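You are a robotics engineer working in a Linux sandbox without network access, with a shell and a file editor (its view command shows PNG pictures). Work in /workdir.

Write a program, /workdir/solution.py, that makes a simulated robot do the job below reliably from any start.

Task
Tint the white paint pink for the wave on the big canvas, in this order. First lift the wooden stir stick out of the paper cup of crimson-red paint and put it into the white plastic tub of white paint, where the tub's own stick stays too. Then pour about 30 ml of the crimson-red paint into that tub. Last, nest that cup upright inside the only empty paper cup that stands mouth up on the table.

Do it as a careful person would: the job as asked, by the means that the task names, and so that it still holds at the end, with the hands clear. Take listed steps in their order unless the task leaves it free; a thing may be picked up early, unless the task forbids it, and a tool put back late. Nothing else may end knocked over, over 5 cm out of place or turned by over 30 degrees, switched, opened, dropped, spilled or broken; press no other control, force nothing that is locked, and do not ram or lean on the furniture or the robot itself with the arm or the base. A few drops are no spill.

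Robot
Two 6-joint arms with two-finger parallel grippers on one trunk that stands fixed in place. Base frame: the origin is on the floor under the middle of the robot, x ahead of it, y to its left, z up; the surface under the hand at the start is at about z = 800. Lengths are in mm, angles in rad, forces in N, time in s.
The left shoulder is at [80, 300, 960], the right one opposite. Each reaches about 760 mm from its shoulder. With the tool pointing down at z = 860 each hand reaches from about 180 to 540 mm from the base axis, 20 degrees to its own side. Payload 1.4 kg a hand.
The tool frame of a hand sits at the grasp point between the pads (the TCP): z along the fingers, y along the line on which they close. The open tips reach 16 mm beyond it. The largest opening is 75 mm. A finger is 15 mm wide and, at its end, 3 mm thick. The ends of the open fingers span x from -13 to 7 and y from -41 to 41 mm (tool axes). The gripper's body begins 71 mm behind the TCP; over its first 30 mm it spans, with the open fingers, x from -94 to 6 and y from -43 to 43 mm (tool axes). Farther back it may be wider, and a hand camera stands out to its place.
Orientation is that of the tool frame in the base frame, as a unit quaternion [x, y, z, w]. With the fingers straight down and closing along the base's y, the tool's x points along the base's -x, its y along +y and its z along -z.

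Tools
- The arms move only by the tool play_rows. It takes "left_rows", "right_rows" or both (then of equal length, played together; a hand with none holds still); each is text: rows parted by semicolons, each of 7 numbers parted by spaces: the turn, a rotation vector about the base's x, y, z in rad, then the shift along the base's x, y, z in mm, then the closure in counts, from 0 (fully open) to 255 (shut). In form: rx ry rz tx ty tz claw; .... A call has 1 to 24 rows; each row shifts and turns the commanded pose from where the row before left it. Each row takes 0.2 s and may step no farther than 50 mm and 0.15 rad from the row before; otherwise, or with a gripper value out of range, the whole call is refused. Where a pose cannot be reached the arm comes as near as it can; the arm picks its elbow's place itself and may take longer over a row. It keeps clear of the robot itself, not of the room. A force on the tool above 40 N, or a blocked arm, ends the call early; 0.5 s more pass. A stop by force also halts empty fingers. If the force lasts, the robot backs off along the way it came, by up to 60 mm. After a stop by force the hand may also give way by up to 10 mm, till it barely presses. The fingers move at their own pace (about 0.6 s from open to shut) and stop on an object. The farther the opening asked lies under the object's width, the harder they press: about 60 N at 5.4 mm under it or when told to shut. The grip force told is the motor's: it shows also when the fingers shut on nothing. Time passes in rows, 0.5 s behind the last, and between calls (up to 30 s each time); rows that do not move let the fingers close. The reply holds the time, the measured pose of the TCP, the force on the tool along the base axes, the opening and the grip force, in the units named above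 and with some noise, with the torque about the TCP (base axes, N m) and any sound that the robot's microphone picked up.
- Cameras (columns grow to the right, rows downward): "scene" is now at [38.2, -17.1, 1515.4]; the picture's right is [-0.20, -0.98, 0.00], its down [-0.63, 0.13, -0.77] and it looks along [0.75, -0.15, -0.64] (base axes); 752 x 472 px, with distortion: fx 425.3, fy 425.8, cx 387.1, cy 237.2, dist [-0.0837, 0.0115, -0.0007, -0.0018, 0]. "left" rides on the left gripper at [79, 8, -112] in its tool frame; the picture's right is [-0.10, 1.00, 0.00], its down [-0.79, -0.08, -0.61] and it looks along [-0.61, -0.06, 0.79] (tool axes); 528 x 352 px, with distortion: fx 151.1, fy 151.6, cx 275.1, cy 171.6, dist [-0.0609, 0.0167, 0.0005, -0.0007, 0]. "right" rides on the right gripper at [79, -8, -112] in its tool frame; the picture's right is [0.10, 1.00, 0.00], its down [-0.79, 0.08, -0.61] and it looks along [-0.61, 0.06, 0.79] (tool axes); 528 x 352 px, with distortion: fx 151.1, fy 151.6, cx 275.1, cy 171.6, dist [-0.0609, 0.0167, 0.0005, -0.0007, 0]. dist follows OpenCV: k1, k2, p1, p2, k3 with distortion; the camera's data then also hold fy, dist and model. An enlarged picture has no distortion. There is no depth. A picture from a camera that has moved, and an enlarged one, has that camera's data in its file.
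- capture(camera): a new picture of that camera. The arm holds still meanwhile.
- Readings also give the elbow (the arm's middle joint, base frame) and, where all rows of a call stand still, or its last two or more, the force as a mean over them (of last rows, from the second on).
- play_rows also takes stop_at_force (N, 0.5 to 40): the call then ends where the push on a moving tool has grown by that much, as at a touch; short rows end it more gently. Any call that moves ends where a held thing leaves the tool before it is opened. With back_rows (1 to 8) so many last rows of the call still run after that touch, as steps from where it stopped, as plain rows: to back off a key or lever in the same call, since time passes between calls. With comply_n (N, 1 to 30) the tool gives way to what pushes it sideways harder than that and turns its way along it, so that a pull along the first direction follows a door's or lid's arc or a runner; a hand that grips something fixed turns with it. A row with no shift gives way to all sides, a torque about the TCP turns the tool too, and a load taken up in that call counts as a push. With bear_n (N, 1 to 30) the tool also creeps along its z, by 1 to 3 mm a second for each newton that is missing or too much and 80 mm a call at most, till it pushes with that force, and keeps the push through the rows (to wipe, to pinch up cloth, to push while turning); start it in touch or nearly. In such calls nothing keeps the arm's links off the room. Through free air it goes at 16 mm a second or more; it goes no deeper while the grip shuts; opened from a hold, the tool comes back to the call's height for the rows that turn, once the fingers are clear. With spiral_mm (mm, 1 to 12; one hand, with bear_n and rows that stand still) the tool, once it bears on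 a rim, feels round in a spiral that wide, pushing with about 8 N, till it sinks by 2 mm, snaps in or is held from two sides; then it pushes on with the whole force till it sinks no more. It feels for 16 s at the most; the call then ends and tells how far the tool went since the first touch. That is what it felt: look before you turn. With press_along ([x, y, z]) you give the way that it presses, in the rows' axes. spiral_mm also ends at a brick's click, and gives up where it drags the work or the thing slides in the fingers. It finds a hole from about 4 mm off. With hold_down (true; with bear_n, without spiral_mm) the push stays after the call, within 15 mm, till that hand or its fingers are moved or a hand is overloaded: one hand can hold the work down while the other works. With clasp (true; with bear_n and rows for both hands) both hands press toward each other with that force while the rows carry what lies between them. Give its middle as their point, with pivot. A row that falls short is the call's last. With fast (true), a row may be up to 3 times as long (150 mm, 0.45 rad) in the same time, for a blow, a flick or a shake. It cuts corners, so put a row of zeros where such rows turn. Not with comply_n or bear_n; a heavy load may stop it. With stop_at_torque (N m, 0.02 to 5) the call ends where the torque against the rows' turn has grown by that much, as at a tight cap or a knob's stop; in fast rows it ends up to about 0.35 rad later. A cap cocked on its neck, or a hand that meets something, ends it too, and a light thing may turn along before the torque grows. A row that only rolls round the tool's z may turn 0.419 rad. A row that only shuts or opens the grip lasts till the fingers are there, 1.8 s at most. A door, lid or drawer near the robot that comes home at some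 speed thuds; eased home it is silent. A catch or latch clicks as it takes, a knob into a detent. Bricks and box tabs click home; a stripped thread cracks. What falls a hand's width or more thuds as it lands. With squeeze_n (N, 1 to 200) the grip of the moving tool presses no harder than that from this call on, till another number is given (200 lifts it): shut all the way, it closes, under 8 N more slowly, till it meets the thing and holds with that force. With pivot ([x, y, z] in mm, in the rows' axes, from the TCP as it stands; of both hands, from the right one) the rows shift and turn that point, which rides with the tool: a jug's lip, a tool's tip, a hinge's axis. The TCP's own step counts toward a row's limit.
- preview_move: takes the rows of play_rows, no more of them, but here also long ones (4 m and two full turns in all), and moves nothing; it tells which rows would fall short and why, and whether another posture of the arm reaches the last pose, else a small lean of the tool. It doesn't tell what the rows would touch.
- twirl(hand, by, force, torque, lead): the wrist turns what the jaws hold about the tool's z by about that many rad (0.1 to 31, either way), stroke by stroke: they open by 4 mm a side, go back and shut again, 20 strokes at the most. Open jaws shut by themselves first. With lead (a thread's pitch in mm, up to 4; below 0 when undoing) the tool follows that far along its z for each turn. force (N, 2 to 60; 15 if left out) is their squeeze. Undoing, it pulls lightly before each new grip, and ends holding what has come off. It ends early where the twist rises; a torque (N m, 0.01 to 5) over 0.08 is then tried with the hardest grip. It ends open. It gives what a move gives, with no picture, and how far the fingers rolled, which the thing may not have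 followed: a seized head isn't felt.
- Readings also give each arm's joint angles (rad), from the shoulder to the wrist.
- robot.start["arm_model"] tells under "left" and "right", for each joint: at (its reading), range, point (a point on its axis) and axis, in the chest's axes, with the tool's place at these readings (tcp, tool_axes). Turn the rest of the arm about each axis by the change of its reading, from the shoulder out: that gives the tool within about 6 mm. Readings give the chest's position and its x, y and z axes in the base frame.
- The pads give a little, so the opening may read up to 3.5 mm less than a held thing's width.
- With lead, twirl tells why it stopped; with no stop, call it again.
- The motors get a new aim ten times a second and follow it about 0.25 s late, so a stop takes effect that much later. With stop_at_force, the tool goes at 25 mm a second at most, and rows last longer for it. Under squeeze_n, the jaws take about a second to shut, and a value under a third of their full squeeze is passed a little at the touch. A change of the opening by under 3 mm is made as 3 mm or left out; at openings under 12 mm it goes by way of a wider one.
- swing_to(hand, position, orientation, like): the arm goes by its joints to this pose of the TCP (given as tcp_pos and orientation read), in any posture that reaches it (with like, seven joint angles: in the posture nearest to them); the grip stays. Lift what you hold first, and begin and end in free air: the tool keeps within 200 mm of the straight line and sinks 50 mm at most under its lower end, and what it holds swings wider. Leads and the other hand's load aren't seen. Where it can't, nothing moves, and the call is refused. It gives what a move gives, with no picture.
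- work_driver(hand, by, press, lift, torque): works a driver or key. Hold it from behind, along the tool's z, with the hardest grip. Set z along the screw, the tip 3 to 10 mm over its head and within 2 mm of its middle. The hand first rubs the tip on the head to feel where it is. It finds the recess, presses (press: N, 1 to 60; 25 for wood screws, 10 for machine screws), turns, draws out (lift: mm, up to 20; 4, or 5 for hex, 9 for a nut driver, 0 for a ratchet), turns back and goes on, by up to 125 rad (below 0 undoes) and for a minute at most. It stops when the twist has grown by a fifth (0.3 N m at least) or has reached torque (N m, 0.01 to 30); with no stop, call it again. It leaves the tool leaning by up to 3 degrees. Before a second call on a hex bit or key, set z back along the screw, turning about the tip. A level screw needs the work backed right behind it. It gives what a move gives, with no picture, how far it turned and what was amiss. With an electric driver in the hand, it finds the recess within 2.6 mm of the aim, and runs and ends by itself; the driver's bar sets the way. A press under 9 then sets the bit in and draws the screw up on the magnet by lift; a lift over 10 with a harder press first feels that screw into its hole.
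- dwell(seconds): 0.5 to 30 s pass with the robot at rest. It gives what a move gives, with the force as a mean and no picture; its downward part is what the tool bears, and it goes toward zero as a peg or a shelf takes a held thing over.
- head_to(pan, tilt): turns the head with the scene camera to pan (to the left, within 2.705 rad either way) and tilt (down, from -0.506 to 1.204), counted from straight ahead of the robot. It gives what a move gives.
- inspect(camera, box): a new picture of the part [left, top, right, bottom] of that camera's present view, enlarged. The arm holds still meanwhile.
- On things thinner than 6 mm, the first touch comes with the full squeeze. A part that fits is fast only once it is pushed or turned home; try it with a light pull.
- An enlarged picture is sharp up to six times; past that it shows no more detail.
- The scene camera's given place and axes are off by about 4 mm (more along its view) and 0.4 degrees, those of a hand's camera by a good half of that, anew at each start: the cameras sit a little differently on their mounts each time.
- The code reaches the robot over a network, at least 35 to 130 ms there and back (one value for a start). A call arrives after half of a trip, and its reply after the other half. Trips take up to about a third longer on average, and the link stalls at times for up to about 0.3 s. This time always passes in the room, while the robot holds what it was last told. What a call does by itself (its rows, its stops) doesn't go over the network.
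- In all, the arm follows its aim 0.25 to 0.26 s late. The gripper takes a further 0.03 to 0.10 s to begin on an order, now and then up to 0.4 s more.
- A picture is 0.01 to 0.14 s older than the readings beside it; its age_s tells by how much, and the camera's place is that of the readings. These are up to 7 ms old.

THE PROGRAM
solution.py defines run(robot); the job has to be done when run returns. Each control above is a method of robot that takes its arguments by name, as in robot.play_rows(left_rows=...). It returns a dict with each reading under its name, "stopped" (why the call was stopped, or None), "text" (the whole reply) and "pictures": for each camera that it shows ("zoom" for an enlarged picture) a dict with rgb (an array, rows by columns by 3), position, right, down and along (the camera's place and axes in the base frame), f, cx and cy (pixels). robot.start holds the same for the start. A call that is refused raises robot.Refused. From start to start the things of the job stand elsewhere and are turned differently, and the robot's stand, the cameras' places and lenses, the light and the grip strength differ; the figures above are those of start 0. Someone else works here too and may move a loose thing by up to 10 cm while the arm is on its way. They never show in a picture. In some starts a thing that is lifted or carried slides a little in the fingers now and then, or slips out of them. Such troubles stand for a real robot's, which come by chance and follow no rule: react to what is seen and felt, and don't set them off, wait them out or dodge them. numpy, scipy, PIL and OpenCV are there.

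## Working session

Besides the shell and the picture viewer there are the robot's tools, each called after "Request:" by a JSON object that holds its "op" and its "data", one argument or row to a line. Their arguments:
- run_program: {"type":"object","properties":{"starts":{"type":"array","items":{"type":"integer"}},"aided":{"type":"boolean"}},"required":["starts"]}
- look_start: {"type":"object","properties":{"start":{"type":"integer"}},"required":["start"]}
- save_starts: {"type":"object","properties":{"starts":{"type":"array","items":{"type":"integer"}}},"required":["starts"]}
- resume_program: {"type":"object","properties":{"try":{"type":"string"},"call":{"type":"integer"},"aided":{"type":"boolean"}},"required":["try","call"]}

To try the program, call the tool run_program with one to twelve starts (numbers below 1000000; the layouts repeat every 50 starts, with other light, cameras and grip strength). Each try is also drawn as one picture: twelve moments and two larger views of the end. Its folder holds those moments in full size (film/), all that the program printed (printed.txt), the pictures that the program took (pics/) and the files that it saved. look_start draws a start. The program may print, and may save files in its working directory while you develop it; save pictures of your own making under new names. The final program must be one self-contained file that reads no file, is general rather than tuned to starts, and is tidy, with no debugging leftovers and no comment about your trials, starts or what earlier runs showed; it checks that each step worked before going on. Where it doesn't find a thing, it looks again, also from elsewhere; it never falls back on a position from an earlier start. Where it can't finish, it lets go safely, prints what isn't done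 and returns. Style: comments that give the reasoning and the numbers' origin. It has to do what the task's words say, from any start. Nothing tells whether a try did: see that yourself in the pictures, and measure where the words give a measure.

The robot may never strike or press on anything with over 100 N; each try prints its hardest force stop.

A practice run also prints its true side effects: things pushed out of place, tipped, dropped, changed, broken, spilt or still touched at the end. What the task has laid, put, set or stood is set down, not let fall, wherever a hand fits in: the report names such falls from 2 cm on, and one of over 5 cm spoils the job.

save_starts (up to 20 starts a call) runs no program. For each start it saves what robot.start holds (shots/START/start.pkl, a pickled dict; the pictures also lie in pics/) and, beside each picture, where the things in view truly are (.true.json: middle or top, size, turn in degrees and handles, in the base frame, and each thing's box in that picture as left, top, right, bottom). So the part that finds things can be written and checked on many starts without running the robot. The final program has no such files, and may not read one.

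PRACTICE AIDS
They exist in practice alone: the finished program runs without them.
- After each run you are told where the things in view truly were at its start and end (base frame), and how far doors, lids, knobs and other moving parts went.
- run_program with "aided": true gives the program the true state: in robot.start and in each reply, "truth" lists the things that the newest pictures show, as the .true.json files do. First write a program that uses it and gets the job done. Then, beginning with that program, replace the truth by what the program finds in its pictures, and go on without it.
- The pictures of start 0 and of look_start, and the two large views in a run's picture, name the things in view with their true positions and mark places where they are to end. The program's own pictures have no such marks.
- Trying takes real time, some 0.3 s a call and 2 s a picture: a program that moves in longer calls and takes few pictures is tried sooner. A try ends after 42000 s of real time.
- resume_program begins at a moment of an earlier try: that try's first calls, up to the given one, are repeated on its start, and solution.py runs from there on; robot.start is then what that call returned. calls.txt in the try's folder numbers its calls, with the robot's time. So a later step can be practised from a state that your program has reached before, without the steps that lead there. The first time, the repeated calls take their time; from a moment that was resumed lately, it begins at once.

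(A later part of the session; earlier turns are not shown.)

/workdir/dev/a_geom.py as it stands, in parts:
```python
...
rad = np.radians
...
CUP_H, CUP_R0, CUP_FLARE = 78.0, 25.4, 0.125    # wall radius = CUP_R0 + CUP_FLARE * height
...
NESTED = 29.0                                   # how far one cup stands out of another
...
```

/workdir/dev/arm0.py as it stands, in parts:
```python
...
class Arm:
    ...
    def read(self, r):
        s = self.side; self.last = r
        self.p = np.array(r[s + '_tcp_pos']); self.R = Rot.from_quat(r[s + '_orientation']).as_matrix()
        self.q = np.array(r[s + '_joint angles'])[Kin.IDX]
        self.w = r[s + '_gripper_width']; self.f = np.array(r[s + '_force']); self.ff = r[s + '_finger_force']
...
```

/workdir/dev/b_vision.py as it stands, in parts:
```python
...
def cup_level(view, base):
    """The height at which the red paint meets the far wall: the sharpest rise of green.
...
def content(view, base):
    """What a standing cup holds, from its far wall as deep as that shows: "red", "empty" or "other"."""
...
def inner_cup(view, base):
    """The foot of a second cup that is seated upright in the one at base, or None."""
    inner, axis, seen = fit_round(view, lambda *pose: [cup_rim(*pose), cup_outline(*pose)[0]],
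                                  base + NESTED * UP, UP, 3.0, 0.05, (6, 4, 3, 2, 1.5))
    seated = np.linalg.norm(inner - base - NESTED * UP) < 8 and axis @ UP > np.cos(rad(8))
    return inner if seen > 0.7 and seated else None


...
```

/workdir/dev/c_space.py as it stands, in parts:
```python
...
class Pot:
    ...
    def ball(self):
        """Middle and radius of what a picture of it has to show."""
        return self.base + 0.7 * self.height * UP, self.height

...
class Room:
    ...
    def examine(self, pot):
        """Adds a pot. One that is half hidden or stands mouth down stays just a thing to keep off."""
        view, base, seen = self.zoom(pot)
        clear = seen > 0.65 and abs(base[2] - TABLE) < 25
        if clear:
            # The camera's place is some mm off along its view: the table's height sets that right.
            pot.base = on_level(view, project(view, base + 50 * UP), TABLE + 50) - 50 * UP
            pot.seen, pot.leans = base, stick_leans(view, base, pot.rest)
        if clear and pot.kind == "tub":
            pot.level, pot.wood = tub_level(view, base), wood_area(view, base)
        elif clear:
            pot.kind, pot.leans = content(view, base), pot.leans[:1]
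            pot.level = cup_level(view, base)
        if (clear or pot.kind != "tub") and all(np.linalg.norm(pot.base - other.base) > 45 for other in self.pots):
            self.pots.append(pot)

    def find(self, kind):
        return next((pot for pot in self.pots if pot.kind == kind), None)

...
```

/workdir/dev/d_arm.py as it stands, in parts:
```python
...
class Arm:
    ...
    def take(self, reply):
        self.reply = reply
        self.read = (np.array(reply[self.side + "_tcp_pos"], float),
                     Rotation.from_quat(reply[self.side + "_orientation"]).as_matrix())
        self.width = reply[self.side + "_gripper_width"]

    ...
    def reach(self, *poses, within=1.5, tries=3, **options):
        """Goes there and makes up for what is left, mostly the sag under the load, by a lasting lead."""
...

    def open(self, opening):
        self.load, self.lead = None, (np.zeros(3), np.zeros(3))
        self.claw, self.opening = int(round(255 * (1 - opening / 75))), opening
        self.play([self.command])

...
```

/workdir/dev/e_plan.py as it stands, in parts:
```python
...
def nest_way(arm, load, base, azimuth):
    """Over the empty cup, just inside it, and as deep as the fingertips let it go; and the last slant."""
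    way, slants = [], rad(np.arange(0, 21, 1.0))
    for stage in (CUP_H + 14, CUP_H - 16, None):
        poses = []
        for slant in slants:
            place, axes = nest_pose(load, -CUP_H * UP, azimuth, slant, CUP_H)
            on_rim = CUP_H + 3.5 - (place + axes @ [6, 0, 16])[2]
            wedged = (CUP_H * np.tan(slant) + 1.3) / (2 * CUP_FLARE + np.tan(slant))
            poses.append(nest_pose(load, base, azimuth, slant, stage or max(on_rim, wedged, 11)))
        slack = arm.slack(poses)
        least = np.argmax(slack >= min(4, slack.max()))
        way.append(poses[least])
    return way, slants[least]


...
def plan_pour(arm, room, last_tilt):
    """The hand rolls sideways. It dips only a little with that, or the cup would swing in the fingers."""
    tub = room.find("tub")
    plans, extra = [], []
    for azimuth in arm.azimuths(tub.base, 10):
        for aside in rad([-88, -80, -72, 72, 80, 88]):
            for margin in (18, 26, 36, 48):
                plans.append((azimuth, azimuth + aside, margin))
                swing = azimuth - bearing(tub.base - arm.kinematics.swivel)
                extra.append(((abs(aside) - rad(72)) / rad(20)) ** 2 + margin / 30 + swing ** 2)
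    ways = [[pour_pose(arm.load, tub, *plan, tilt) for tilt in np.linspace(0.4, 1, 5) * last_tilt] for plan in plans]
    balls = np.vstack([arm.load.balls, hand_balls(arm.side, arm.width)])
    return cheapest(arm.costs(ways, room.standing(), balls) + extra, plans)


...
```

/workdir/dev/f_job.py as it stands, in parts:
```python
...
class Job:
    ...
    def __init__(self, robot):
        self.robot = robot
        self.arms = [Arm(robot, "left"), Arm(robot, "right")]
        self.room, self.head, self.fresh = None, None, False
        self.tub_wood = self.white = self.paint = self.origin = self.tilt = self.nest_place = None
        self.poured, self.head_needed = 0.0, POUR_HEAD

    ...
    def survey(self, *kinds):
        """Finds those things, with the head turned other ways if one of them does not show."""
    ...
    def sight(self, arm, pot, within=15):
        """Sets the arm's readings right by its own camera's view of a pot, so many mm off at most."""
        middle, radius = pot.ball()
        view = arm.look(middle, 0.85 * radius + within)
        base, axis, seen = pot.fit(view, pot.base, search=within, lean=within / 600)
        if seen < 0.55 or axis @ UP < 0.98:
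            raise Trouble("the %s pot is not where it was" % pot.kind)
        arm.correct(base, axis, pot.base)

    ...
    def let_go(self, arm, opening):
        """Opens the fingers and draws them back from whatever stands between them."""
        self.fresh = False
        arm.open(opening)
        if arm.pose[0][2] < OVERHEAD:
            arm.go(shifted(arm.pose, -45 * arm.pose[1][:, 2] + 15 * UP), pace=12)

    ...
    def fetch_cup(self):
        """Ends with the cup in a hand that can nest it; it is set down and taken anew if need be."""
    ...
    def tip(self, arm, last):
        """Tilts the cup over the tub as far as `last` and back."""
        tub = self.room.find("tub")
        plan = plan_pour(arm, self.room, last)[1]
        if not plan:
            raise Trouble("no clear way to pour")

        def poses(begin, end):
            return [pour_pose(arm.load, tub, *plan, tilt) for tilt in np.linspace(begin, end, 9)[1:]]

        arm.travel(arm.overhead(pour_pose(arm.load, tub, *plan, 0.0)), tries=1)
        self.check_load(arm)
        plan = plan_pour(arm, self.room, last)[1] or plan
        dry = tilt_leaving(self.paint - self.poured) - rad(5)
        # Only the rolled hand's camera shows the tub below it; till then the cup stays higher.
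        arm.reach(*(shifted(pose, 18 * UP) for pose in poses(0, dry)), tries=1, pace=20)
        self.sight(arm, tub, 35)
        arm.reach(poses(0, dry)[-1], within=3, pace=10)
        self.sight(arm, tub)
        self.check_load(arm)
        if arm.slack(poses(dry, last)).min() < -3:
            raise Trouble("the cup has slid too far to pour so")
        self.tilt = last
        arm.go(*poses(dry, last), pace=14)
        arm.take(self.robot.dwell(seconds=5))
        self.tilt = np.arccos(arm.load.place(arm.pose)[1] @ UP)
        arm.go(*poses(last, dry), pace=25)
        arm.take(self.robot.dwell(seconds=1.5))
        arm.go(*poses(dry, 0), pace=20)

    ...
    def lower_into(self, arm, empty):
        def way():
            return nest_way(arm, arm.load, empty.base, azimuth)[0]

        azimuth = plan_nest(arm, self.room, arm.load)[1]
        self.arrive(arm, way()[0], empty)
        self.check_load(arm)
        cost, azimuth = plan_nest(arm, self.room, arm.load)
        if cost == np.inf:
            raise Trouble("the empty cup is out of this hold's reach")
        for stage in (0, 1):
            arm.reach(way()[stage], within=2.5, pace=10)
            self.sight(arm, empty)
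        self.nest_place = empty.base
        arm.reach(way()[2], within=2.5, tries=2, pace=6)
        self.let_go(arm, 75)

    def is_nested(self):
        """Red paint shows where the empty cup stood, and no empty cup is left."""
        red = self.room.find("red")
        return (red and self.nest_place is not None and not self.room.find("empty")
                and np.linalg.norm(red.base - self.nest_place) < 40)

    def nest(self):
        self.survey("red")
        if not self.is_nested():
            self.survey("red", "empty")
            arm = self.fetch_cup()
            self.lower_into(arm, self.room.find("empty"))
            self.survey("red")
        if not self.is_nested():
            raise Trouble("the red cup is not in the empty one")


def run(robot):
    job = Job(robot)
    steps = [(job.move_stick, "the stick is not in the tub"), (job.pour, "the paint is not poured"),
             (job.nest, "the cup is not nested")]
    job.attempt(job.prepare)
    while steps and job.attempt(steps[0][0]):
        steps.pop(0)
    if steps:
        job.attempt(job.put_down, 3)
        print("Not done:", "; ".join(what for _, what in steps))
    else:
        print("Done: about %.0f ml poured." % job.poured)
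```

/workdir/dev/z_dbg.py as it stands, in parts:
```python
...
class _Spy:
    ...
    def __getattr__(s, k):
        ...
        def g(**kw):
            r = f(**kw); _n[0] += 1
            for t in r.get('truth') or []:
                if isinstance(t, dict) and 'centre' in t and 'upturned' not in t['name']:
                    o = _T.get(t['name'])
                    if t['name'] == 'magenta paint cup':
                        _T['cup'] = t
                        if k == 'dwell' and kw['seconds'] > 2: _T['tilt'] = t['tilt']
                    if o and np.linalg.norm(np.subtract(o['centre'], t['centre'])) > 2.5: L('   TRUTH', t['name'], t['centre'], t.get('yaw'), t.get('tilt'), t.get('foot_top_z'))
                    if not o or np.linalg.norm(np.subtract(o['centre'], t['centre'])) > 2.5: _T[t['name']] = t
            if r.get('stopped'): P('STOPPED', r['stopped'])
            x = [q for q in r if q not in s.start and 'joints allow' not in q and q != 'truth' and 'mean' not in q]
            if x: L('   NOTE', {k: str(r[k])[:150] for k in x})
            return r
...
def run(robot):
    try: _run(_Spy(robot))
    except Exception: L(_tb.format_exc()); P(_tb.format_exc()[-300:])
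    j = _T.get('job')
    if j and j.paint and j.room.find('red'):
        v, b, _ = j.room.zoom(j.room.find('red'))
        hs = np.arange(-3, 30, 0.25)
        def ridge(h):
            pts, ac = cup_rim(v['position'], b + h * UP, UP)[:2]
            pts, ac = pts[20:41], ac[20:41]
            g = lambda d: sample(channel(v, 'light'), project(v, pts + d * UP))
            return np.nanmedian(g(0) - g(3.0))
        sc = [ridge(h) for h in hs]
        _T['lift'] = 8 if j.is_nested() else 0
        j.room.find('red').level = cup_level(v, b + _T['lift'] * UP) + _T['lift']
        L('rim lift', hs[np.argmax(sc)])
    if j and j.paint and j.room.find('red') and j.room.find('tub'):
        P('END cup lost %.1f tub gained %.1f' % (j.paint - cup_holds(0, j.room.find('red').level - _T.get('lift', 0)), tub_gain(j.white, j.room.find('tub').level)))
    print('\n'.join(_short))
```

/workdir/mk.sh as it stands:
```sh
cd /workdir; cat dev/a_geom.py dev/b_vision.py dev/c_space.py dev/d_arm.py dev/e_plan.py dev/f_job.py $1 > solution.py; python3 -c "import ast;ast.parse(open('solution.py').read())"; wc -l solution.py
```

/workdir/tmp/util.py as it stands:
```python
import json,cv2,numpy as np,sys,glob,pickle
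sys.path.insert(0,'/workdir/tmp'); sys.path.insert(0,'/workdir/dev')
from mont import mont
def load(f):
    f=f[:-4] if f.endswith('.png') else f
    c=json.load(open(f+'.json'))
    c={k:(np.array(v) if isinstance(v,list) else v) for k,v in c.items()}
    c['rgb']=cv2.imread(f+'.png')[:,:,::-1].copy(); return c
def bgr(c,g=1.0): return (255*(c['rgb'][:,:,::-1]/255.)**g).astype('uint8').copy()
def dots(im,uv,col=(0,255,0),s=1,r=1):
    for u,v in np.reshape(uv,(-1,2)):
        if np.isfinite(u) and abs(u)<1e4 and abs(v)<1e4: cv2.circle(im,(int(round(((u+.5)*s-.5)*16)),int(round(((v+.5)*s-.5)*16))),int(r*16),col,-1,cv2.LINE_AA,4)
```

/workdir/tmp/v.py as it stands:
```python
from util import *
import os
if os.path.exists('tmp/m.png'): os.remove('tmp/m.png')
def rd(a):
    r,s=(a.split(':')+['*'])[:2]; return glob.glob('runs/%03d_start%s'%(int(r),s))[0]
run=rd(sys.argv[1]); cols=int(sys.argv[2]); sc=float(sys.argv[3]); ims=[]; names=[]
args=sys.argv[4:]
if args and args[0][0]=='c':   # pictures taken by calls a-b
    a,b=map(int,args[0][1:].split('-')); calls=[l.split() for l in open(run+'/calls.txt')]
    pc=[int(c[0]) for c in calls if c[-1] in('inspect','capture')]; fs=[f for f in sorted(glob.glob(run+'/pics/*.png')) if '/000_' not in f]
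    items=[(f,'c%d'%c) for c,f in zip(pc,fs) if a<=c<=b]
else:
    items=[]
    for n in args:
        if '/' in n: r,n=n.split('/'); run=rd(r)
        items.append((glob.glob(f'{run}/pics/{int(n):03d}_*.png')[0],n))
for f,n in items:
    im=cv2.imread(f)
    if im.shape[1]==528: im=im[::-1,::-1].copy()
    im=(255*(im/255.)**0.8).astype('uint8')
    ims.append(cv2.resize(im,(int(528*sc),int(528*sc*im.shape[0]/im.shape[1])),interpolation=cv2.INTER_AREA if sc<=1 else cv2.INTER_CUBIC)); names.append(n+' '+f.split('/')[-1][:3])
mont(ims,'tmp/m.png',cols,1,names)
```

```bash
cd /workdir && cp -r dev dev_bak1 && python3 - <<'EOF'
import re
def sub(f, a, b, n=1):
    s=open(f).read(); assert s.count(a)>=1, (f,a); s=s.replace(a,b) if n==0 else s.replace(a,b,n); open(f,'w').write(s)
sub('dev/c_space.py', '''        elif clear:
            pot.kind, pot.leans = content(view, base), pot.leans[:1]
            pot.level = cup_level(view, base)
''', '''        elif clear and (inner := inner_cup(view, base)) is not None:
            pot.kind, pot.leans = "nested " + content(view, inner), []
            pot.height += NESTED
        elif clear:
            pot.kind, pot.leans = content(view, base), pot.leans[:1]
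            pot.level = cup_level(view, base)
''')
sub('dev/d_arm.py', '''    def open(self, opening):''', '''    def rest(self, seconds=1.2):
        """After a move the hand sinks through the gears' play for about a second, unseen by the motors."""
        self.take(self.robot.dwell(seconds=seconds))

    def open(self, opening):''')
sub('dev/f_job.py', '''        middle, radius = pot.ball()
        view = arm.look''', '''        middle, radius = pot.ball()
        arm.rest()
        view = arm.look''')
sub('dev/f_job.py', 'arm.take(self.robot.dwell(seconds=5))', 'arm.rest(5)')
sub('dev/f_job.py', 'arm.take(self.robot.dwell(seconds=1.5))', 'arm.rest(1.5)')
sub('dev/f_job.py', '''        for stage in (0, 1):
            arm.reach(way()[stage], within=2.5, pace=10)
            self.sight(arm, empty)
        self.nest_place = empty.base
        arm.reach(way()[2], within=2.5, tries=2, pace=6)
        self.let_go(arm, 75)
''', '''        for stage, within in enumerate((25, 15, 15)):
            arm.reach(way()[stage], within=2.5, pace=10)
            self.sight(arm, empty, within)
        arm.reach(way()[-1], within=2.5, tries=2, pace=6)
        arm.rest()
        self.let_go(arm, 75)
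''')
s=open('dev/f_job.py').read()
a=s.index('    def is_nested(self):'); b=s.index('def run(robot):')
s=s[:a]+'''    def nest(self):
        self.survey()
        if not self.room.find("nested red"):
            self.survey("red", "empty")
            arm = self.fetch_cup()
            self.lower_into(arm, self.room.find("empty"))
            self.survey("nested red")


'''+s[b:]
s=s.replace(' = self.tilt = self.nest_place = None',' = self.tilt = None')
open('dev/f_job.py','w').write(s)
sub('dev/e_plan.py', '''    """Over the empty cup, just inside it, and as deep as the fingertips let it go; and the last slant."""''',
 '''    """Two poses over the empty cup, one just inside it and one in its seat; and the last slant."""''')
sub('dev/e_plan.py', 'for stage in (CUP_H + 14, CUP_H - 16, None):', 'for stage in (CUP_H + 32, CUP_H + 12, CUP_H - 16, None):')
sub('dev/e_plan.py', 'max(on_rim, wedged, 11)', 'max(on_rim, wedged, NESTED - 2)')
sub('dev/e_plan.py', '((abs(aside) - rad(72)) / rad(20)) ** 2', '((abs(aside) - rad(80)) / rad(20)) ** 2')
s=open('dev/z_dbg.py').read()
a=s.index("    j = _T.get('job')"); b=s.index("    print('\\n'.join(_short))")
s=s[:a]+s[b:]
s=s.replace("and q != 'truth' and 'mean' not in q]", "and q != 'truth' and 'mean' not in q and 'times' not in q and q != 'taken']")
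s=s.replace("if k == 'dwell' and kw['seconds'] > 2:", "if k == 'dwell' and kw['seconds'] > 3:")
open('dev/z_dbg.py','w').write(s)
EOF
python3 --version; sh mk.sh dev/z_dbg.py
```

```text
Python 3.13.15
1491 solution.py
```

Request:
{"op": "run_program", "data": {
  "starts": [0,2,10,15],
  "aided": true
}}

```text
start 0: the program ran to its end; ended at 147 s after 142 calls; force stops 0; side effects: none; picture: runs/027_start0/film.png
truly, at the start (base frame, mm): magenta stir stick middle [675.0, -112.0, 867.0], turned 148.0 degrees; white paint tub middle [510.0, -185.0, 854.0], turned 90.0 degrees; magenta paint cup middle [693.0, -123.0, 839.0], turned 90.0 degrees; empty paper cup middle [768.0, 27.0, 839.0], turned 87.0 degrees; white stir stick middle [507.0, -176.0, 861.0], turned 109.0 degrees; upturned paper cup middle [654.0, -228.0, 839.0], turned -50.0 degrees; airbrush trigger middle [512.0, -35.0, 811.0], slid to -0.0 (shut 0.0, open 3.0); airbrush middle [522.0, -8.0, 808.0], turned 179.0 degrees; blue stir stick middle [758.0, -68.0, 867.0], turned -173.0 degrees
truly, at the end (base frame, mm): magenta stir stick middle [493.0, -180.0, 864.0], turned 109.0 degrees; white paint tub middle [510.0, -185.0, 854.0], turned 90.0 degrees; magenta paint cup middle [691.0, -128.0, 839.0], turned 80.0 degrees; empty paper cup middle [768.0, 27.0, 839.0], turned 87.0 degrees; white stir stick middle [507.0, -176.0, 861.0], turned 109.0 degrees; upturned paper cup middle [654.0, -228.0, 839.0], turned -50.0 degrees; airbrush trigger middle [512.0, -35.0, 811.0], slid to -0.0 (shut 0.0, open 3.0)
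truly, parts that move: airbrush trigger slides from 0 (shut) to 3 (open) mm: -0 at the start, -0 to -0 on the way, -0 at the end
Setback: the red pot is not where it was
Setback: the red pot is not where it was
Setback: the red pot is not where it was
Setback: the red pot is not where it was
Setback: the red pot is not where it was
Not done: the paint is not poured; the cup is not nested
shut l 14.6 [651.7 -97.7 913.1] az-34 p25
release stick [ 500.2 -204.4  807.3] tilt 20.1
TROUBLE the red pot is not where it was
TROUBLE the red pot is not where it was
TROUBLE the red pot is not where it was
TROUBLE the red pot is not where it was
TROUBLE the red pot is not where it was

start 2: the program ran to its end; ended at 80 s after 113 calls; force stops 0; side effects: none; picture: runs/027_start2/film.png
truly, at the start (base frame, mm): magenta stir stick middle [675.0, -112.0, 867.0], turned 148.0 degrees; white paint tub middle [510.0, -185.0, 854.0], turned 90.0 degrees; magenta paint cup middle [693.0, -123.0, 839.0], turned 90.0 degrees; empty paper cup middle [715.0, 88.0, 839.0], turned 10.0 degrees; white stir stick middle [507.0, -176.0, 861.0], turned 109.0 degrees; upturned paper cup middle [654.0, -228.0, 839.0], turned -50.0 degrees; airbrush middle [522.0, -8.0, 808.0], turned 179.0 degrees; blue stir stick middle [758.0, -68.0, 867.0], turned -173.0 degrees
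truly, at the end (base frame, mm): magenta stir stick middle [394.0, 10.0, 801.0], turned 69.0 degrees; white paint tub middle [510.0, -185.0, 854.0], turned 90.0 degrees; magenta paint cup middle [693.0, -123.0, 839.0], turned 90.0 degrees; empty paper cup middle [715.0, 88.0, 839.0], turned 10.0 degrees; white stir stick middle [507.0, -176.0, 861.0], turned 109.0 degrees; upturned paper cup middle [654.0, -228.0, 839.0], turned -50.0 degrees
truly, parts that move: airbrush trigger slides from 0 (shut) to 3 (open) mm: -0 at the start, -0 to -0 on the way, -0 at the end
Setback: the stick is not in the tub
Setback: the stick is not in the tub
Setback: the stick is not in the tub
Setback: the stick is not in the tub
Setback: the stick is not in the tub
Not done: the stick is not in the tub; the paint is not poured; the cup is not nested
shut l 14.5 [654.2 -93.9 914.9] az-32 p25
release stick [400.6 -74.3 884.3] tilt 13.1
TROUBLE the stick is not in the tub
TROUBLE the stick is not in the tub
TROUBLE the stick is not in the tub
TROUBLE the stick is not in the tub
TROUBLE the stick is not in the tub

start 10: the program ran to its end; ended at 295 s after 227 calls; force stops 0; side effects: magenta cup is still touched; picture: runs/027_start10/film.png
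truly, at the start (base frame, mm): magenta stir stick middle [675.0, -62.0, 867.0], turned 148.0 degrees; white paint tub middle [510.0, -135.0, 854.0], turned 90.0 degrees; magenta paint cup middle [693.0, -73.0, 839.0], turned 90.0 degrees; empty paper cup middle [801.0, 110.0, 839.0], turned -4.0 degrees; white stir stick middle [507.0, -126.0, 861.0], turned 109.0 degrees; upturned paper cup middle [654.0, -178.0, 839.0], turned -50.0 degrees; airbrush middle [522.0, 42.0, 808.0], turned 179.0 degrees; airbrush trigger middle [512.0, 15.0, 811.0], slid to -0.0 (shut 0.0, open 3.0)
truly, at the end (base frame, mm): magenta stir stick middle [495.0, -130.0, 863.0], turned 110.0 degrees; white paint tub middle [510.0, -135.0, 854.0], turned 90.0 degrees; magenta paint cup middle [380.0, 388.0, 1021.0], turned 113.0 degrees; empty paper cup middle [801.0, 110.0, 839.0], turned -4.0 degrees; white stir stick middle [509.0, -126.0, 861.0], turned 110.0 degrees; upturned paper cup middle [654.0, -178.0, 839.0], turned -50.0 degrees
truly, parts that move: airbrush trigger slides from 0 (shut) to 3 (open) mm: -0 at the start, -0 to -0 on the way, -0 at the end
Setback: the empty pot is not where it was
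Setback: the empty pot is not where it was
Setback: the empty pot is not where it was
Setback: the empty pot is not where it was
Setback: the empty pot is not where it was
Setback: no bare spot for the cup
Setback: no bare spot for the cup
Setback: no bare spot for the cup
Not done: the cup is not nested
shut l 14.6 [660.  -39.4 914.3] az-32 p25
release stick [ 508.8 -152.4  804.8] tilt 20.2
shut l 58.0 [699.  -66.7 870. ] az-12 p19
tip: paint 92.3 poured 0.0 aim 61.9 reached 62.1 true 62
poured 26.8 err 7.0
TROUBLE the empty pot is not where it was
shut l 58.0 [796.1 114.6 978.6] az-4 p9
TROUBLE the empty pot is not where it was
shut l 57.8 [800.9 114.6 978.9] az-4 p4
TROUBLE the empty pot is not where it was
shut l 57.8 [802.1 116.9 977.1] az-4 p4
TROUBLE the empty pot is not where it was
shut l 57.8 [801.9 115.7 978.2] az-4 p3
TROUBLE the empty pot is not where it was
shut l 57.8 [ 659.4  128.3 1039.7] az-4 p2
TROUBLE no bare spot for the cup
shut l 57.8 [ 378.8  398.  1038.8] az10 p6
shut l 57.8 [ 378.1  397.7 1040.1] az10 p5
TROUBLE no bare spot for the cup
shut l 57.8 [ 377.9  397.4 1041.4] az10 p5
shut l 57.8 [ 378.3  397.5 1043.3] az10 p5
TROUBLE no bare spot for the cup

start 15: the program ran to its end; ended at 83 s after 100 calls; force stops 0; side effects: none; picture: runs/027_start15/film.png
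truly, at the start (base frame, mm): magenta stir stick middle [675.0, -112.0, 867.0], turned 148.0 degrees; white paint tub middle [510.0, -185.0, 854.0], turned 90.0 degrees; magenta paint cup middle [693.0, -123.0, 839.0], turned 90.0 degrees; empty paper cup middle [779.0, 58.0, 839.0], turned -180.0 degrees; white stir stick middle [507.0, -176.0, 861.0], turned 109.0 degrees; upturned paper cup middle [654.0, -228.0, 839.0], turned -50.0 degrees; airbrush trigger middle [512.0, -35.0, 811.0], slid to -0.0 (shut 0.0, open 3.0); airbrush middle [522.0, -8.0, 808.0], turned 179.0 degrees; blue stir stick middle [758.0, -68.0, 867.0], turned -173.0 degrees
truly, at the end (base frame, mm): magenta stir stick middle [420.0, -14.0, 801.0], turned 71.0 degrees; white paint tub middle [510.0, -185.0, 854.0], turned 90.0 degrees; magenta paint cup middle [692.0, -122.0, 839.0], turned 90.0 degrees; empty paper cup middle [779.0, 58.0, 839.0], turned -180.0 degrees; white stir stick middle [507.0, -176.0, 861.0], turned 109.0 degrees; upturned paper cup middle [654.0, -228.0, 839.0], turned -50.0 degrees
truly, parts that move: airbrush trigger slides from 0 (shut) to 3 (open) mm: -0 at the start, -0 to -0 on the way, -0 at the end
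Setback: the stick is not in the tub
Setback: the stick is not in the tub
Setback: the stick is not in the tub
Setback: the stick is not in the tub
Setback: the stick is not in the tub
Not done: the stick is not in the tub; the paint is not poured; the cup is not nested
shut l 14.6 [664.3 -95.4 912.5] az-34 p25
release stick [404.5 -88.5 892.6] tilt 12.1
TROUBLE the stick is not in the tub
TROUBLE the stick is not in the tub
TROUBLE the stick is not in the tub
TROUBLE the stick is not in the tub
TROUBLE the stick is not in the tub
```

```bash
cd /workdir; cut -c1-260 runs/027_start2/log.txt | head -70
```

```text
  2 reach l [ 380.  400. 1040.] az10 p45 miss [-0.7  0.  -0.3] tw [ 0.2  0.3 -0.1] lead [0. 0. 0.] slack 174
  3 mount [-1.2 -0.4  2.8]
  5 reach r [ 380. -400. 1040.] az-10 p45 miss [-0.9 -0.7 -0.7] tw [-0.2  0.2  0.1] lead [0. 0. 0.] slack 175
  6 mount [ 4.4 -0.6 -4.9]
  9    weak fit_round 0.18
 10    weak fit_round 0.14
 11    weak fit_round 0.07
 12    weak fit_round 0.11
 13    weak fit_round 0.22
 14    weak fit_round 0.22
 15 survey [('other', [784.0, -66.0], [188.0], 39.8, 0), ('red', [697.0, -123.0], [148.0], 43.4, 0), ('empty', [721.0, 90.0], [], 25.0, 0), ('other', [911.0, -87.0], [166.0], 41.3, 0), ('other', [665.0, -229.0], [], None, 0), ('other', [1068.0, -210.0], [], No
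 17 reach l [ 522.2  -13.7 1033.4] az-32 p20 miss [-1.6  0.5 -1.3] tw [ 0.2  0.3 -0.1] lead [ 1.3 -0.4  1.1] slack 135
 20   sight [-2.5  6.5  2.1] ax [-2.3 -1.5] off [11.6 -0.5  1.9] twist [-1.5  2.3  0. ] tcp-base [-165.1  109.3  234.2]
 21 reach l [613.4 -70.7 974.5] az-32 p25 miss [-0.6 -0.9  0.5] tw [-0.1 -0.2 -0.1] lead [ 1.3 -0.4  1.1] slack 57
 23   sight [5.1 0.8 1.7] ax [ 0.5 -0.2] off [ 5.1 -0.7 -0.7] twist [-1.7  1.8 -0. ] tcp-base [-91.   51.4 172.1]
 25 reach l [641.2 -86.2 921. ] az-32 p25 miss [-0.2  0.4  0.7] tw [-0.  -0.2  0.1] lead [ 1.3 -0.4  1.1] slack 34
 27   sight [ 3.1  1.2 -0.2] ax [-0.  -0.2] off [ 2.1 -1.4 -0.6] twist [-1.9  1.9 -0. ] tcp-base [-58.9  36.4 122.2]
 29 reach l [653.5 -93.6 914.2] az-32 p25 miss [ 0.1 -0.2  0.5] tw [-0.5 -0.2  0.4] lead [ 1.3 -0.4  1.1] slack 19
 31 shut l 14.5 [654.2 -93.9 914.9] az-32 p25
 32    TRUTH magenta stir stick [652.0, -95.0, 957.0] 149.0 55 [896.0, 1019.0]
 33   load stick [ 68.9  -3.  113.9] [  1.2 -61.7] w 14.5
 34    TRUTH magenta stir stick [645.0, -91.0, 1006.0] 149.0 54 [944.0, 1067.0]
 35    TRUTH magenta stir stick [488.0, -41.0, 1007.0] 127.0 70 [936.0, 1079.0]
 36    TRUTH magenta stir stick [341.0, 19.0, 1019.0] 88.0 85 [944.0, 1094.0]
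 37    TRUTH magenta stir stick [352.0, 9.0, 1020.0] 91.0 85 [945.0, 1095.0]
 37    NOTE {'left hand out of reach, approached as far as the arm can': 'row 3 (row 3: joint 4 at its end (1 is at the shoulder); short by 18.0 mm and 0.0 rad)'}
 37 reach l [ 422.   -55.2 1076.2] az-107 p52 miss [-64.2  64.8   2.7] tw [-0.3 -0.3  0.8] lead [ 20.  -20.   -1.1] slack 1
 40   sight [-14.3 -26.7   6.3] ax [1.6 2.4] off [ 8.7 14.  -2.1] twist [ 0.5  0.2 -0. ] tcp-base [-147.5  210.   277.6]
 41   load stick [ 67.8  -3.3 116.9] [  1.1 -60.8] w 14.5
 42    TRUTH magenta stir stick [361.0, 0.0, 1019.0] 97.0 85 [944.0, 1094.0]
 42    NOTE {'left hand out of reach, approached as far as the arm can': 'row 1 (row 1: joint 4 at its end (1 is at the shoulder); short by 12.0 mm and 0.017 rad)'}
 43    TRUTH magenta stir stick [365.0, -5.0, 1018.0] 99.0 85 [943.0, 1093.0]
 43    NOTE {'left hand out of reach, approached as far as the arm can': 'row 1 (row 1: joint 4 at its end (1 is at the shoulder); short by 29.0 mm and 0.017 rad)'}
 44    TRUTH magenta stir stick [370.0, -11.0, 1015.0] 99.0 85 [940.0, 1090.0]
 44    NOTE {'left hand out of reach, approached as far as the arm can': 'row 1 (row 1: joint 4 at its end (1 is at the shoulder); short by 20.0 mm and 0.017 rad)'}
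 45    TRUTH magenta stir stick [376.0, -17.0, 1008.0] 96.0 85 [933.0, 1083.0]
 45    NOTE {'left hand out of reach, approached as far as the arm can': 'row 1 (row 1: joint 4 at its end (1 is at the shoulder); short by 23.0 mm and 0.052 rad)'}
 46    TRUTH magenta stir stick [380.0, -30.0, 1001.0] 86.0 83 [927.0, 1076.0]
 46    NOTE {'left hand out of reach, approached as far as the arm can': 'row 1 (row 1: joint 4 at its end (1 is at the shoulder); short by 23.0 mm and 0.052 rad)'}
 46 reach l [ 498.9 -154.7 1058.5] az-107 p51 miss [-105.1  144.4    0.2] tw [ 0.5 -1.7  0.1] lead [ 20.  -20.  -18.1] slack 2
 47    TRUTH magenta stir stick [382.0, -38.0, 993.0] 76.0 82 [918.0, 1067.0]
 47    NOTE {'left hand out of reach, approached as far as the arm can': 'row 1 (row 1: joint 4 at its end (1 is at the shoulder); short by 24.0 mm and 0.052 rad)'}
 48    TRUTH magenta stir stick [391.0, -56.0, 976.0] 67.0 79 [902.0, 1050.0]
 48    NOTE {'left hand out of reach, approached as far as the arm can': 'row 1 (row 1: joint 4 at its end (1 is at the shoulder); short by 13.0 mm and 0.035 rad)'}
 49    TRUTH magenta stir stick [398.0, -63.0, 967.0] 67.0 79 [893.0, 1040.0]
 49    NOTE {'left hand out of reach, approached as far as the arm can': 'row 1 (row 1: joint 4 at its end (1 is at the shoulder); short by 25.0 mm and 0.017 rad)'}
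 49 reach l [ 498.9 -154.7 1011.5] az-107 p51 miss [-83.2 114.6  12.8] tw [-2.8  1.8 -1.3] lead [ 20. -20. -20.] slack -2
 51   sight [6.3 3.5 2.2] ax [-0.3  0.4] off [ 3.7  8.9 -2.8] twist [ 0.9  0.6 -0. ] tcp-base [-101.   140.1  223.3]
 52    TRUTH magenta stir stick [402.0, -66.0, 960.0] 65.0 79 [886.0, 1034.0]
 52    NOTE {'left hand out of reach, approached as far as the arm can': 'row 1 (row 1: joint 4 at its end (1 is at the shoulder); short by 25.0 mm and 0.035 rad)'}
 52 reach l [ 498.9 -154.7  938.5] az-107 p51 miss [-84.9 105.7  77.9] tw [-2.3  2.7 -0.7] lead [ 20. -20. -20.] slack 0
 52 release stick [400.6 -74.3 884.3] tilt 13.1
 53    TRUTH magenta stir stick [394.0, 10.0, 801.0] 69.0 0 [800.0, 802.0]
 55 reach l [ 380.  400. 1040.] az10 p45 miss [ 2.6 -4.2 -3.9] tw [ 0.2 -0.1  0.4] lead [-2.1  3.4  3.1] slack 178
 57    weak fit_round 0.18
 58    weak fit_round 0.16
 59    weak fit_round 0.08
 60    weak fit_round 0.16
 61    weak fit_round 0.21
 62    weak fit_round 0.24
 63 survey [('other', [784.0, -66.0], [184.0], 39.1, 0), ('red', [697.0, -123.0], [], 43.1, 0), ('empty', [721.0, 90.0], [], 25.4, 0), ('other', [911.0, -87.0], [166.0], 41.3, 0), ('other', [665.0, -229.0], [], None, 0), ('other', [1067.0, -210.0], [], None, 0
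 63 TROUBLE the stick is not in the tub
 67    weak fit_round 0.19
 68    weak fit_round 0.16
 69    weak fit_round 0.08
 70    weak fit_round 0.14
 71    weak fit_round 0.23
 72    weak fit_round 0.22
 73 survey [('other', [784.0, -66.0], [184.0], 39.1, 0), ('red', [697.0, -123.0], [], 43.0, 0), ('empty', [721.0, 90.0], [], 25.1, 0), ('other', [911.0, -87.0], [166.0], 41.3, 0), ('other', [665.0, -229.0], [], None, 0), ('other', [1067.0, -210.0], [], None, 0
 73 survey [('other', [784.0, -66.0], [184.0], 39.1, 0), ('red', [697.0, -123.0], [], 43.0, 0), ('empty', [721.0, 90.0], [], 25.1, 0), ('other', [911.0, -87.0], [166.0], 41.3, 0), ('other', [665.0, -229.0], [], None, 0), ('other', [1067.0, -210.0], [], None, 0
```

View /workdir/runs/027_start2/film.png

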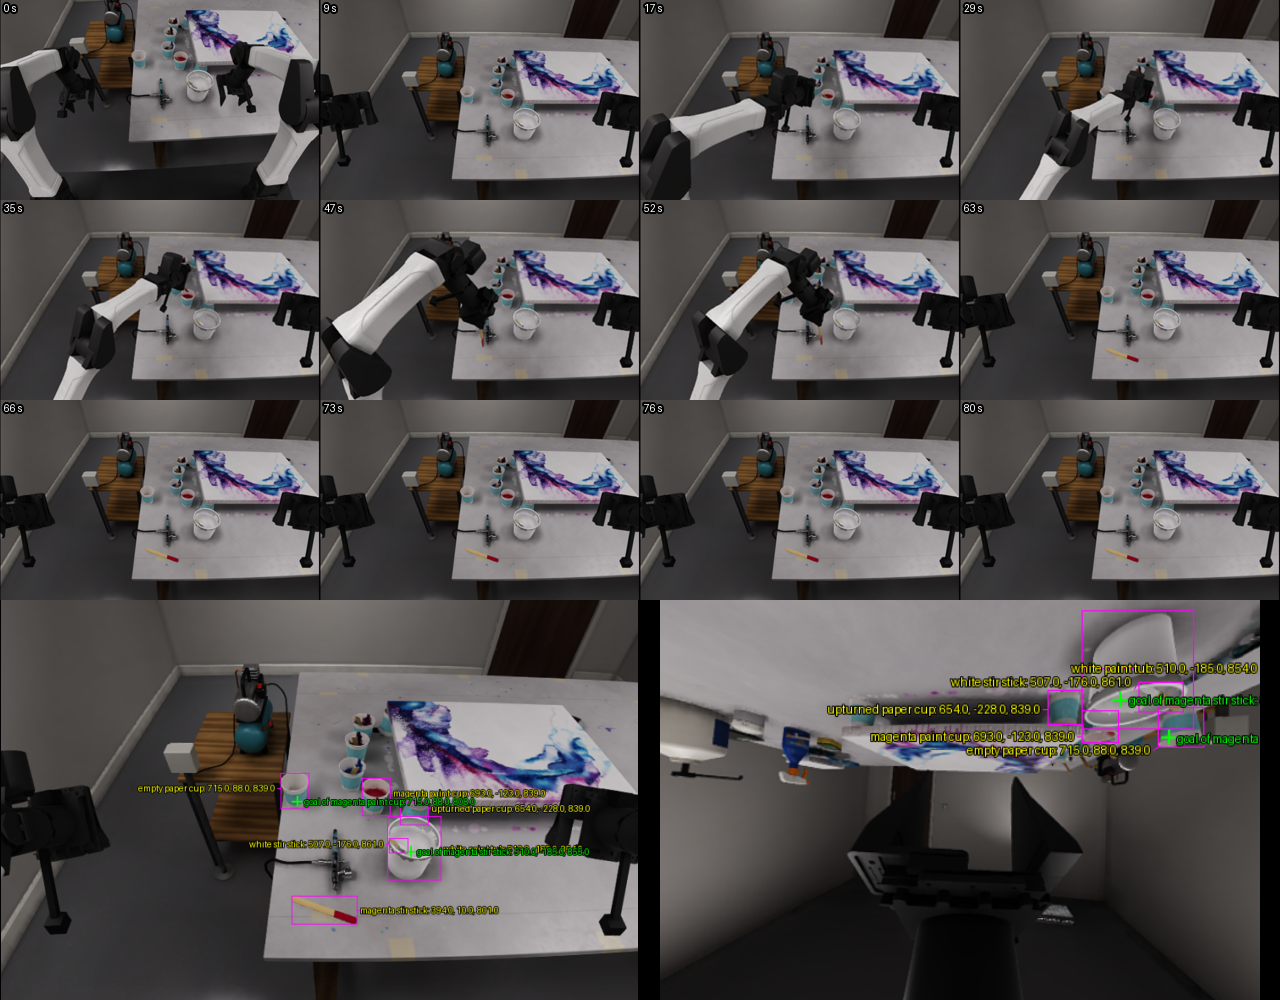

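```bash
cd /workdir && grep -v 'weak fit_round 0\.[012]' runs/027_start0/log.txt | cut -c1-230 | sed -n '14,62p'; echo; grep -v 'weak fit_round 0\.[012]' runs/027_start10/log.txt | cut -c1-230 | grep -n -A28 'poured 26.8'
```

```text
 30    TRUTH magenta paint cup [691.0, -129.0, 839.0] 80.0 0 [800.0, 878.0]
 31 shut l 14.6 [651.7 -97.7 913.1] az-34 p25
 32    TRUTH magenta stir stick [647.0, -98.0, 954.0] 146.0 58 [890.0, 1018.0]
 33   load stick [ 73.5  -0.1 110.3] [  0.1 -59. ] w 14.6
 34    TRUTH magenta stir stick [642.0, -96.0, 1007.0] 146.0 59 [943.0, 1072.0]
 35    TRUTH magenta stir stick [500.0, -53.0, 1009.0] 122.0 71 [937.0, 1080.0]
 36    TRUTH magenta stir stick [362.0, 6.0, 1016.0] 93.0 87 [941.0, 1091.0]
 37    TRUTH magenta stir stick [373.0, -5.0, 1016.0] 95.0 86 [941.0, 1091.0]
 37    NOTE {'left hand out of reach, approached as far as the arm can': 'row 2 (row 2: joint 4 at its end (1 is at the shoulder); short by 8.0 mm and 0.0 rad)'}
 37 reach l [ 426.3  -48.9 1075.5] az-107 p49 miss [-48.3  44.8  -2.1] tw [-0.2  0.2 -0.2] lead [ 20.  -20.    1.9] slack -1
 40   sight [-6.  -4.2 -7.8] ax [ 1.8 -0.4] off [ 3.9  4.3 -5.8] twist [ 1.4 -0.5  0. ] tcp-base [-137.4  190.9  275.8]
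 41   load stick [ 81.1   1.  112.9] [  0.2 -53.5] w 14.6
 42    TRUTH magenta stir stick [379.0, -13.0, 1017.0] 105.0 86 [942.0, 1092.0]
 42    NOTE {'left hand out of reach, approached as far as the arm can': 'row 1 (row 1: joint 4 at its end (1 is at the shoulder); short by 13.0 mm and 0.0 rad)'}
 43    TRUTH magenta stir stick [386.0, -20.0, 1014.0] 111.0 86 [939.0, 1089.0]
 43    NOTE {'left hand out of reach, approached as far as the arm can': 'row 1 (row 1: joint 4 at its end (1 is at the shoulder); short by 22.0 mm and 0.0 rad)'}
 44    TRUTH magenta stir stick [391.0, -28.0, 1012.0] 111.0 86 [937.0, 1088.0]
 44    NOTE {'left hand out of reach, approached as far as the arm can': 'row 1 (row 1: joint 4 at its end (1 is at the shoulder); short by 21.0 mm and 0.0 rad)'}
 45    TRUTH magenta stir stick [498.0, -211.0, 980.0] 118.0 69 [910.0, 1051.0]
 46    TRUTH magenta stir stick [481.0, -188.0, 983.0] 122.0 72 [911.0, 1054.0]
 46 reach l [ 469.6 -165.1 1054.9] az-57 p34 miss [ 3.2 -3.1 -7.7] tw [-0.   1.1  0.8] lead [2.  0.3 1.6] slack 13
 47    TRUTH magenta stir stick [479.0, -184.0, 940.0] 123.0 72 [868.0, 1011.0]
 48 reach l [ 469.6 -165.1 1007.9] az-57 p34 miss [ 0.4 -0.3 -1.7] tw [ 0.3 -0.  -0.1] lead [2.3 0.1 5. ] slack 38
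 49    TRUTH magenta stir stick [479.0, -184.0, 943.0] 124.0 72 [871.0, 1014.0]
 50    weak fit_round 0.78
 50   sight [ 3.  -1.4  2.5] ax [-0.4  1.2] off [ 2.3  1.5 -7.5] twist [ 2.6 -0.1  0. ] tcp-base [-44.6  20.8 204.7]
 51    TRUTH magenta stir stick [481.0, -183.0, 877.0] 124.0 70 [806.0, 948.0]
 51 reach l [ 469.6 -165.1  934.9] az-57 p34 miss [1.3 1.  2.2] tw [ 0.2 -0.6  0.1] lead [ 1.3 -0.8  3.2] slack 72
 51 release stick [ 500.2 -204.4  807.3] tilt 20.1
 52    TRUTH magenta stir stick [493.0, -180.0, 864.0] 109.0 52 [804.0, 924.0]
 54 reach l [ 380.  400. 1040.] az10 p45 miss [-2.2 -2.3 -0.9] tw [-0.4  0.5 -0.1] lead [1.7 1.8 0.7] slack 162
 62 survey [('other', [783.0, -70.0], [184.0], 39.5, 0), ('red', [694.0, -133.0], [], 40.6, 0), ('empty', [771.0, 22.0], [], 26.4, 0), ('other', [665.0, -233.0], [], None, 0), ('other', [909.0, -92.0], [166.0], 41.5, 0), ('other',
 62 survey [('other', [783.0, -70.0], [184.0], 39.5, 0), ('red', [694.0, -133.0], [], 40.6, 0), ('empty', [771.0, 22.0], [], 26.4, 0), ('other', [665.0, -233.0], [], None, 0), ('other', [909.0, -92.0], [166.0], 41.5, 0), ('other',
 62 survey [('other', [783.0, -70.0], [184.0], 39.5, 0), ('red', [694.0, -133.0], [], 40.6, 0), ('empty', [771.0, 22.0], [], 26.4, 0), ('other', [665.0, -233.0], [], None, 0), ('other', [909.0, -92.0], [166.0], 41.5, 0), ('other',
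 64 reach r [ 642.2 -190.   998.4] az48 p33 miss [-1.2 -0.5  0.3] tw [-0.2  0.1 -0. ] lead [0. 0. 0.] slack 35
 67    weak fit_round 0.51
 67 TROUBLE the red pot is not where it was
 70 reach r [ 380. -400. 1040.] az-10 p45 miss [-0.5  0.7 -0.1] tw [ 0.2 -0.1  0. ] lead [0. 0. 0.] slack 175
 78 survey [('other', [783.0, -71.0], [184.0], 39.5, 0), ('red', [694.0, -133.0], [], 40.6, 0), ('empty', [771.0, 22.0], [], 27.1, 0), ('other', [665.0, -233.0], [], None, 0), ('other', [909.0, -92.0], [166.0], 41.5, 0), ('other',
 78 survey [('other', [783.0, -71.0], [184.0], 39.5, 0), ('red', [694.0, -133.0], [], 40.6, 0), ('empty', [771.0, 22.0], [], 27.1, 0), ('other', [665.0, -233.0], [], None, 0), ('other', [909.0, -92.0], [166.0], 41.5, 0), ('other',
 80 reach r [ 642.2 -190.   998.4] az48 p33 miss [-0.6 -1.4 -0.8] tw [-0.1  0.2 -0.1] lead [0.5 1.2 0.6] slack 35
 83    weak fit_round 0.49
 83 TROUBLE the red pot is not where it was
 86 reach r [ 380. -400. 1040.] az-10 p45 miss [ 0.  -0.7 -1.3] tw [ 0.3  0.  -0.2] lead [0. 0. 0.] slack 175
 94 survey [('other', [783.0, -70.0], [184.0], 39.5, 0), ('red', [694.0, -133.0], [], 40.6, 0), ('empty', [771.0, 22.0], [], 25.8, 0), ('other', [665.0, -233.0], [], None, 0), ('other', [909.0, -92.0], [166.0], 41.5, 0), ('other',
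 94 survey [('other', [783.0, -70.0], [184.0], 39.5, 0), ('red', [694.0, -133.0], [], 40.6, 0), ('empty', [771.0, 22.0], [], 25.8, 0), ('other', [665.0, -233.0], [], None, 0), ('other', [909.0, -92.0], [166.0], 41.5, 0), ('other',
 96 reach r [ 642.2 -189.9  998.4] az48 p33 miss [-1.  -0.9 -1.3] tw [-0.2 -0.  -0.1] lead [0.8 0.7 1. ] slack 36
 99    weak fit_round 0.51
 99 TROUBLE the red pot is not where it was

81:103 poured 26.8 err 7.0
82-103 survey [('other', [791.0, -13.0], [184.0], 25.3, 0), ('empty', [812.0, 113.0], [], 22.8, 0), ('other', [918.0, -34.0], [166.0], 41.3, 0), ('tub', [520.0, -134.0], [124.0], 67.2, 445)]
83-103 survey [('other', [791.0, -13.0], [184.0], 25.3, 0), ('empty', [812.0, 113.0], [], 22.8, 0), ('other', [918.0, -34.0], [166.0], 41.3, 0), ('tub', [520.0, -134.0], [124.0], 67.2, 445)]
84-104   load cup [64.5 -0.2 28.1] [  0.6 -18.8] w 58.0
85-105    TRUTH magenta paint cup [654.0, 115.0, 998.0] 99.0 11 [952.0, 1044.0]
86-105 reach l [ 648.   126.7 1030.9] az-4 p7 miss [ 0.1 -1.  -3.5] tw [ 0.1  0.6 -0.1] lead [ 1.  -0.6 15.5] slack 125
87-106    weak fit_round 0.62
88-108   sight [-0.3  3.5  3.9] ax [-0.9  0.1] off [ 12.4   7.3 -12.3] twist [-0.5  1.8  0. ] tcp-base [-160.6    8.6  226. ]
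89-109   load cup [64.8 -0.  28. ] [  0.4 -18.3] w 58.0
90-110    TRUTH magenta paint cup [794.0, 104.0, 953.0] 99.0 10 [907.0, 998.0]
91-111    TRUTH magenta paint cup [796.0, 104.0, 950.0] 99.0 10 [904.0, 996.0]
92-111 reach l [795.3 114.  978.5] az-4 p9 miss [ 0.8  0.6 -0.2] tw [-0.3 -0.1 -0.2] lead [ 2.2 -1.6 13.2] slack 5
93-113 TROUBLE the empty pot is not where it was
94-114 shut l 58.0 [796.1 114.6 978.6] az-4 p9
95-115    TRUTH magenta paint cup [789.0, 105.0, 937.0] 99.0 7 [894.0, 981.0]
96-115    NOTE {'left hand out of reach, approached as far as the arm can': 'row 3 (row 3: the arm is stretched; short by 19.0 mm and 0.0 rad)'}
97-116    TRUTH magenta paint cup [788.0, 106.0, 933.0] 99.0 6 [890.0, 977.0]
98-117    TRUTH magenta paint cup [779.0, 108.0, 1000.0] 99.0 7 [955.0, 1044.0]
99-118    TRUTH magenta paint cup [581.0, 247.0, 1029.0] 107.0 6 [985.0, 1073.0]
100-119    TRUTH magenta paint cup [380.0, 388.0, 1035.0] 114.0 6 [992.0, 1079.0]
101-119 reach l [ 380.  400. 1040.] az10 p18 miss [ 3.7 -1.6 22.4] tw [-1.1 -3.2  0.2] lead [-0.8 -0.4 -4.7] slack 118
102-124 survey [('empty', [812.0, 113.0], [], 22.8, 0), ('other', [791.0, -13.0], [184.0], 25.3, 0), ('other', [918.0, -34.0], [166.0], 41.3, 0), ('tub', [520.0, -134.0], [130.0], 67.1, 530)]
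103-124 survey [('empty', [812.0, 113.0], [], 22.8, 0), ('other', [791.0, -13.0], [184.0], 25.3, 0), ('other', [918.0, -34.0], [166.0], 41.3, 0), ('tub', [520.0, -134.0], [130.0], 67.1, 530)]
104-125   load cup [66.9 -2.7 20.4] [  2.8 -12.9] w 57.8
105-126    TRUTH magenta paint cup [517.0, 256.0, 1023.0] 106.0 5 [979.0, 1066.0]
106-127    TRUTH magenta paint cup [655.0, 119.0, 1008.0] 99.0 6 [964.0, 1052.0]
107-127 reach l [ 656.   126.1 1030.2] az-4 p7 miss [0.2 1.8 3.4] tw [ 0.2 -0.4  0.1] lead [-0.9 -1.8 -7.4] slack 125
108-128    weak fit_round 0.65
109-130   sight [ 0.3  0.3 -2.2] ax [ 0.7 -0. ] off [  9.1   7.2 -12.2] twist [-0.6  1.1 -0. ] tcp-base [-159.7   14.2  233.7]
```

```bash
cd /workdir && grep -v 'weak fit_round 0\.[012]' runs/027_start0/log.txt | cut -c1-200 | sed -n '5,15p'; python3 tmp/v.py 27:0 3 0.9 c20-67 >/dev/null; cp tmp/m.png tmp/m0.png; python3 tmp/v.py 27:10 3 0.9 c106-113; python3 - <<'EOF'
import cv2
a=cv2.imread('/workdir/tmp/m0.png');print(a.shape)
EOF
python3 tmp/v.py 27:0 2 1.0 c66-67; cp tmp/m.png tmp/m0.png;  python3 tmp/v.py 27:10 2 1.0 c108-113
```

```text
 15 survey [('other', [783.0, -70.0], [186.0], 40.0, 0), ('red', [697.0, -127.0], [146.0], 40.9, 0), ('empty', [771.0, 22.0], [], 25.9, 0), ('other', [665.0, -233.0], [], None, 0), ('other', [909.0, -
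 17 reach l [ 517.1   -6.3 1033.4] az-34 p20 miss [-0.5  1.6 -0.2] tw [ 0.2 -0.1  0.2] lead [ 0.4 -1.3  0.2] slack 142
 20   sight [-8.4 -4.4 16. ] ax [-1.9  2.5] off [15.6 -5.4 -5.1] twist [2.5 1.9 0. ] tcp-base [-164.4  116.9  227.9]
 21 reach l [614.6 -72.1 974.5] az-34 p25 miss [-0.5 -1.1 -1. ] tw [-0.1  0.2 -0.2] lead [ 0.4 -1.3  0.2] slack 64
 23   sight [ 5.2 -1.4  1.5] ax [ 0.5 -0.4] off [ 8.9 -2.8 -7.8] twist [2.1 1.4 0. ] tcp-base [-89.3  56.9 170.6]
 25 reach l [640.2 -90.3 921.1] az-34 p25 miss [-0.1 -2.2  0.6] tw [-0.1 -0.   0.1] lead [ 0.4 -1.3  0.2] slack 38
 27   sight [ 2.1 -0.5  0. ] ax [ 0.2 -0.3] off [ 6.6 -1.7 -8.2] twist [1.8 1.2 0. ] tcp-base [-58.8  36.  121.2]
 29 reach l [651.1 -97.6 913.9] az-34 p25 miss [-0.  -0.2 -0.4] tw [-0.2 -0.   0. ] lead [ 0.4 -1.3  0.2] slack 25
 30    TRUTH magenta stir stick [673.0, -116.0, 867.0] 146.0 54 [806.0, 929.0]
 30    TRUTH magenta paint cup [691.0, -129.0, 839.0] 80.0 0 [800.0, 878.0]
 31 shut l 14.6 [651.7 -97.7 913.1] az-34 p25
(2226, 1425, 3)
```

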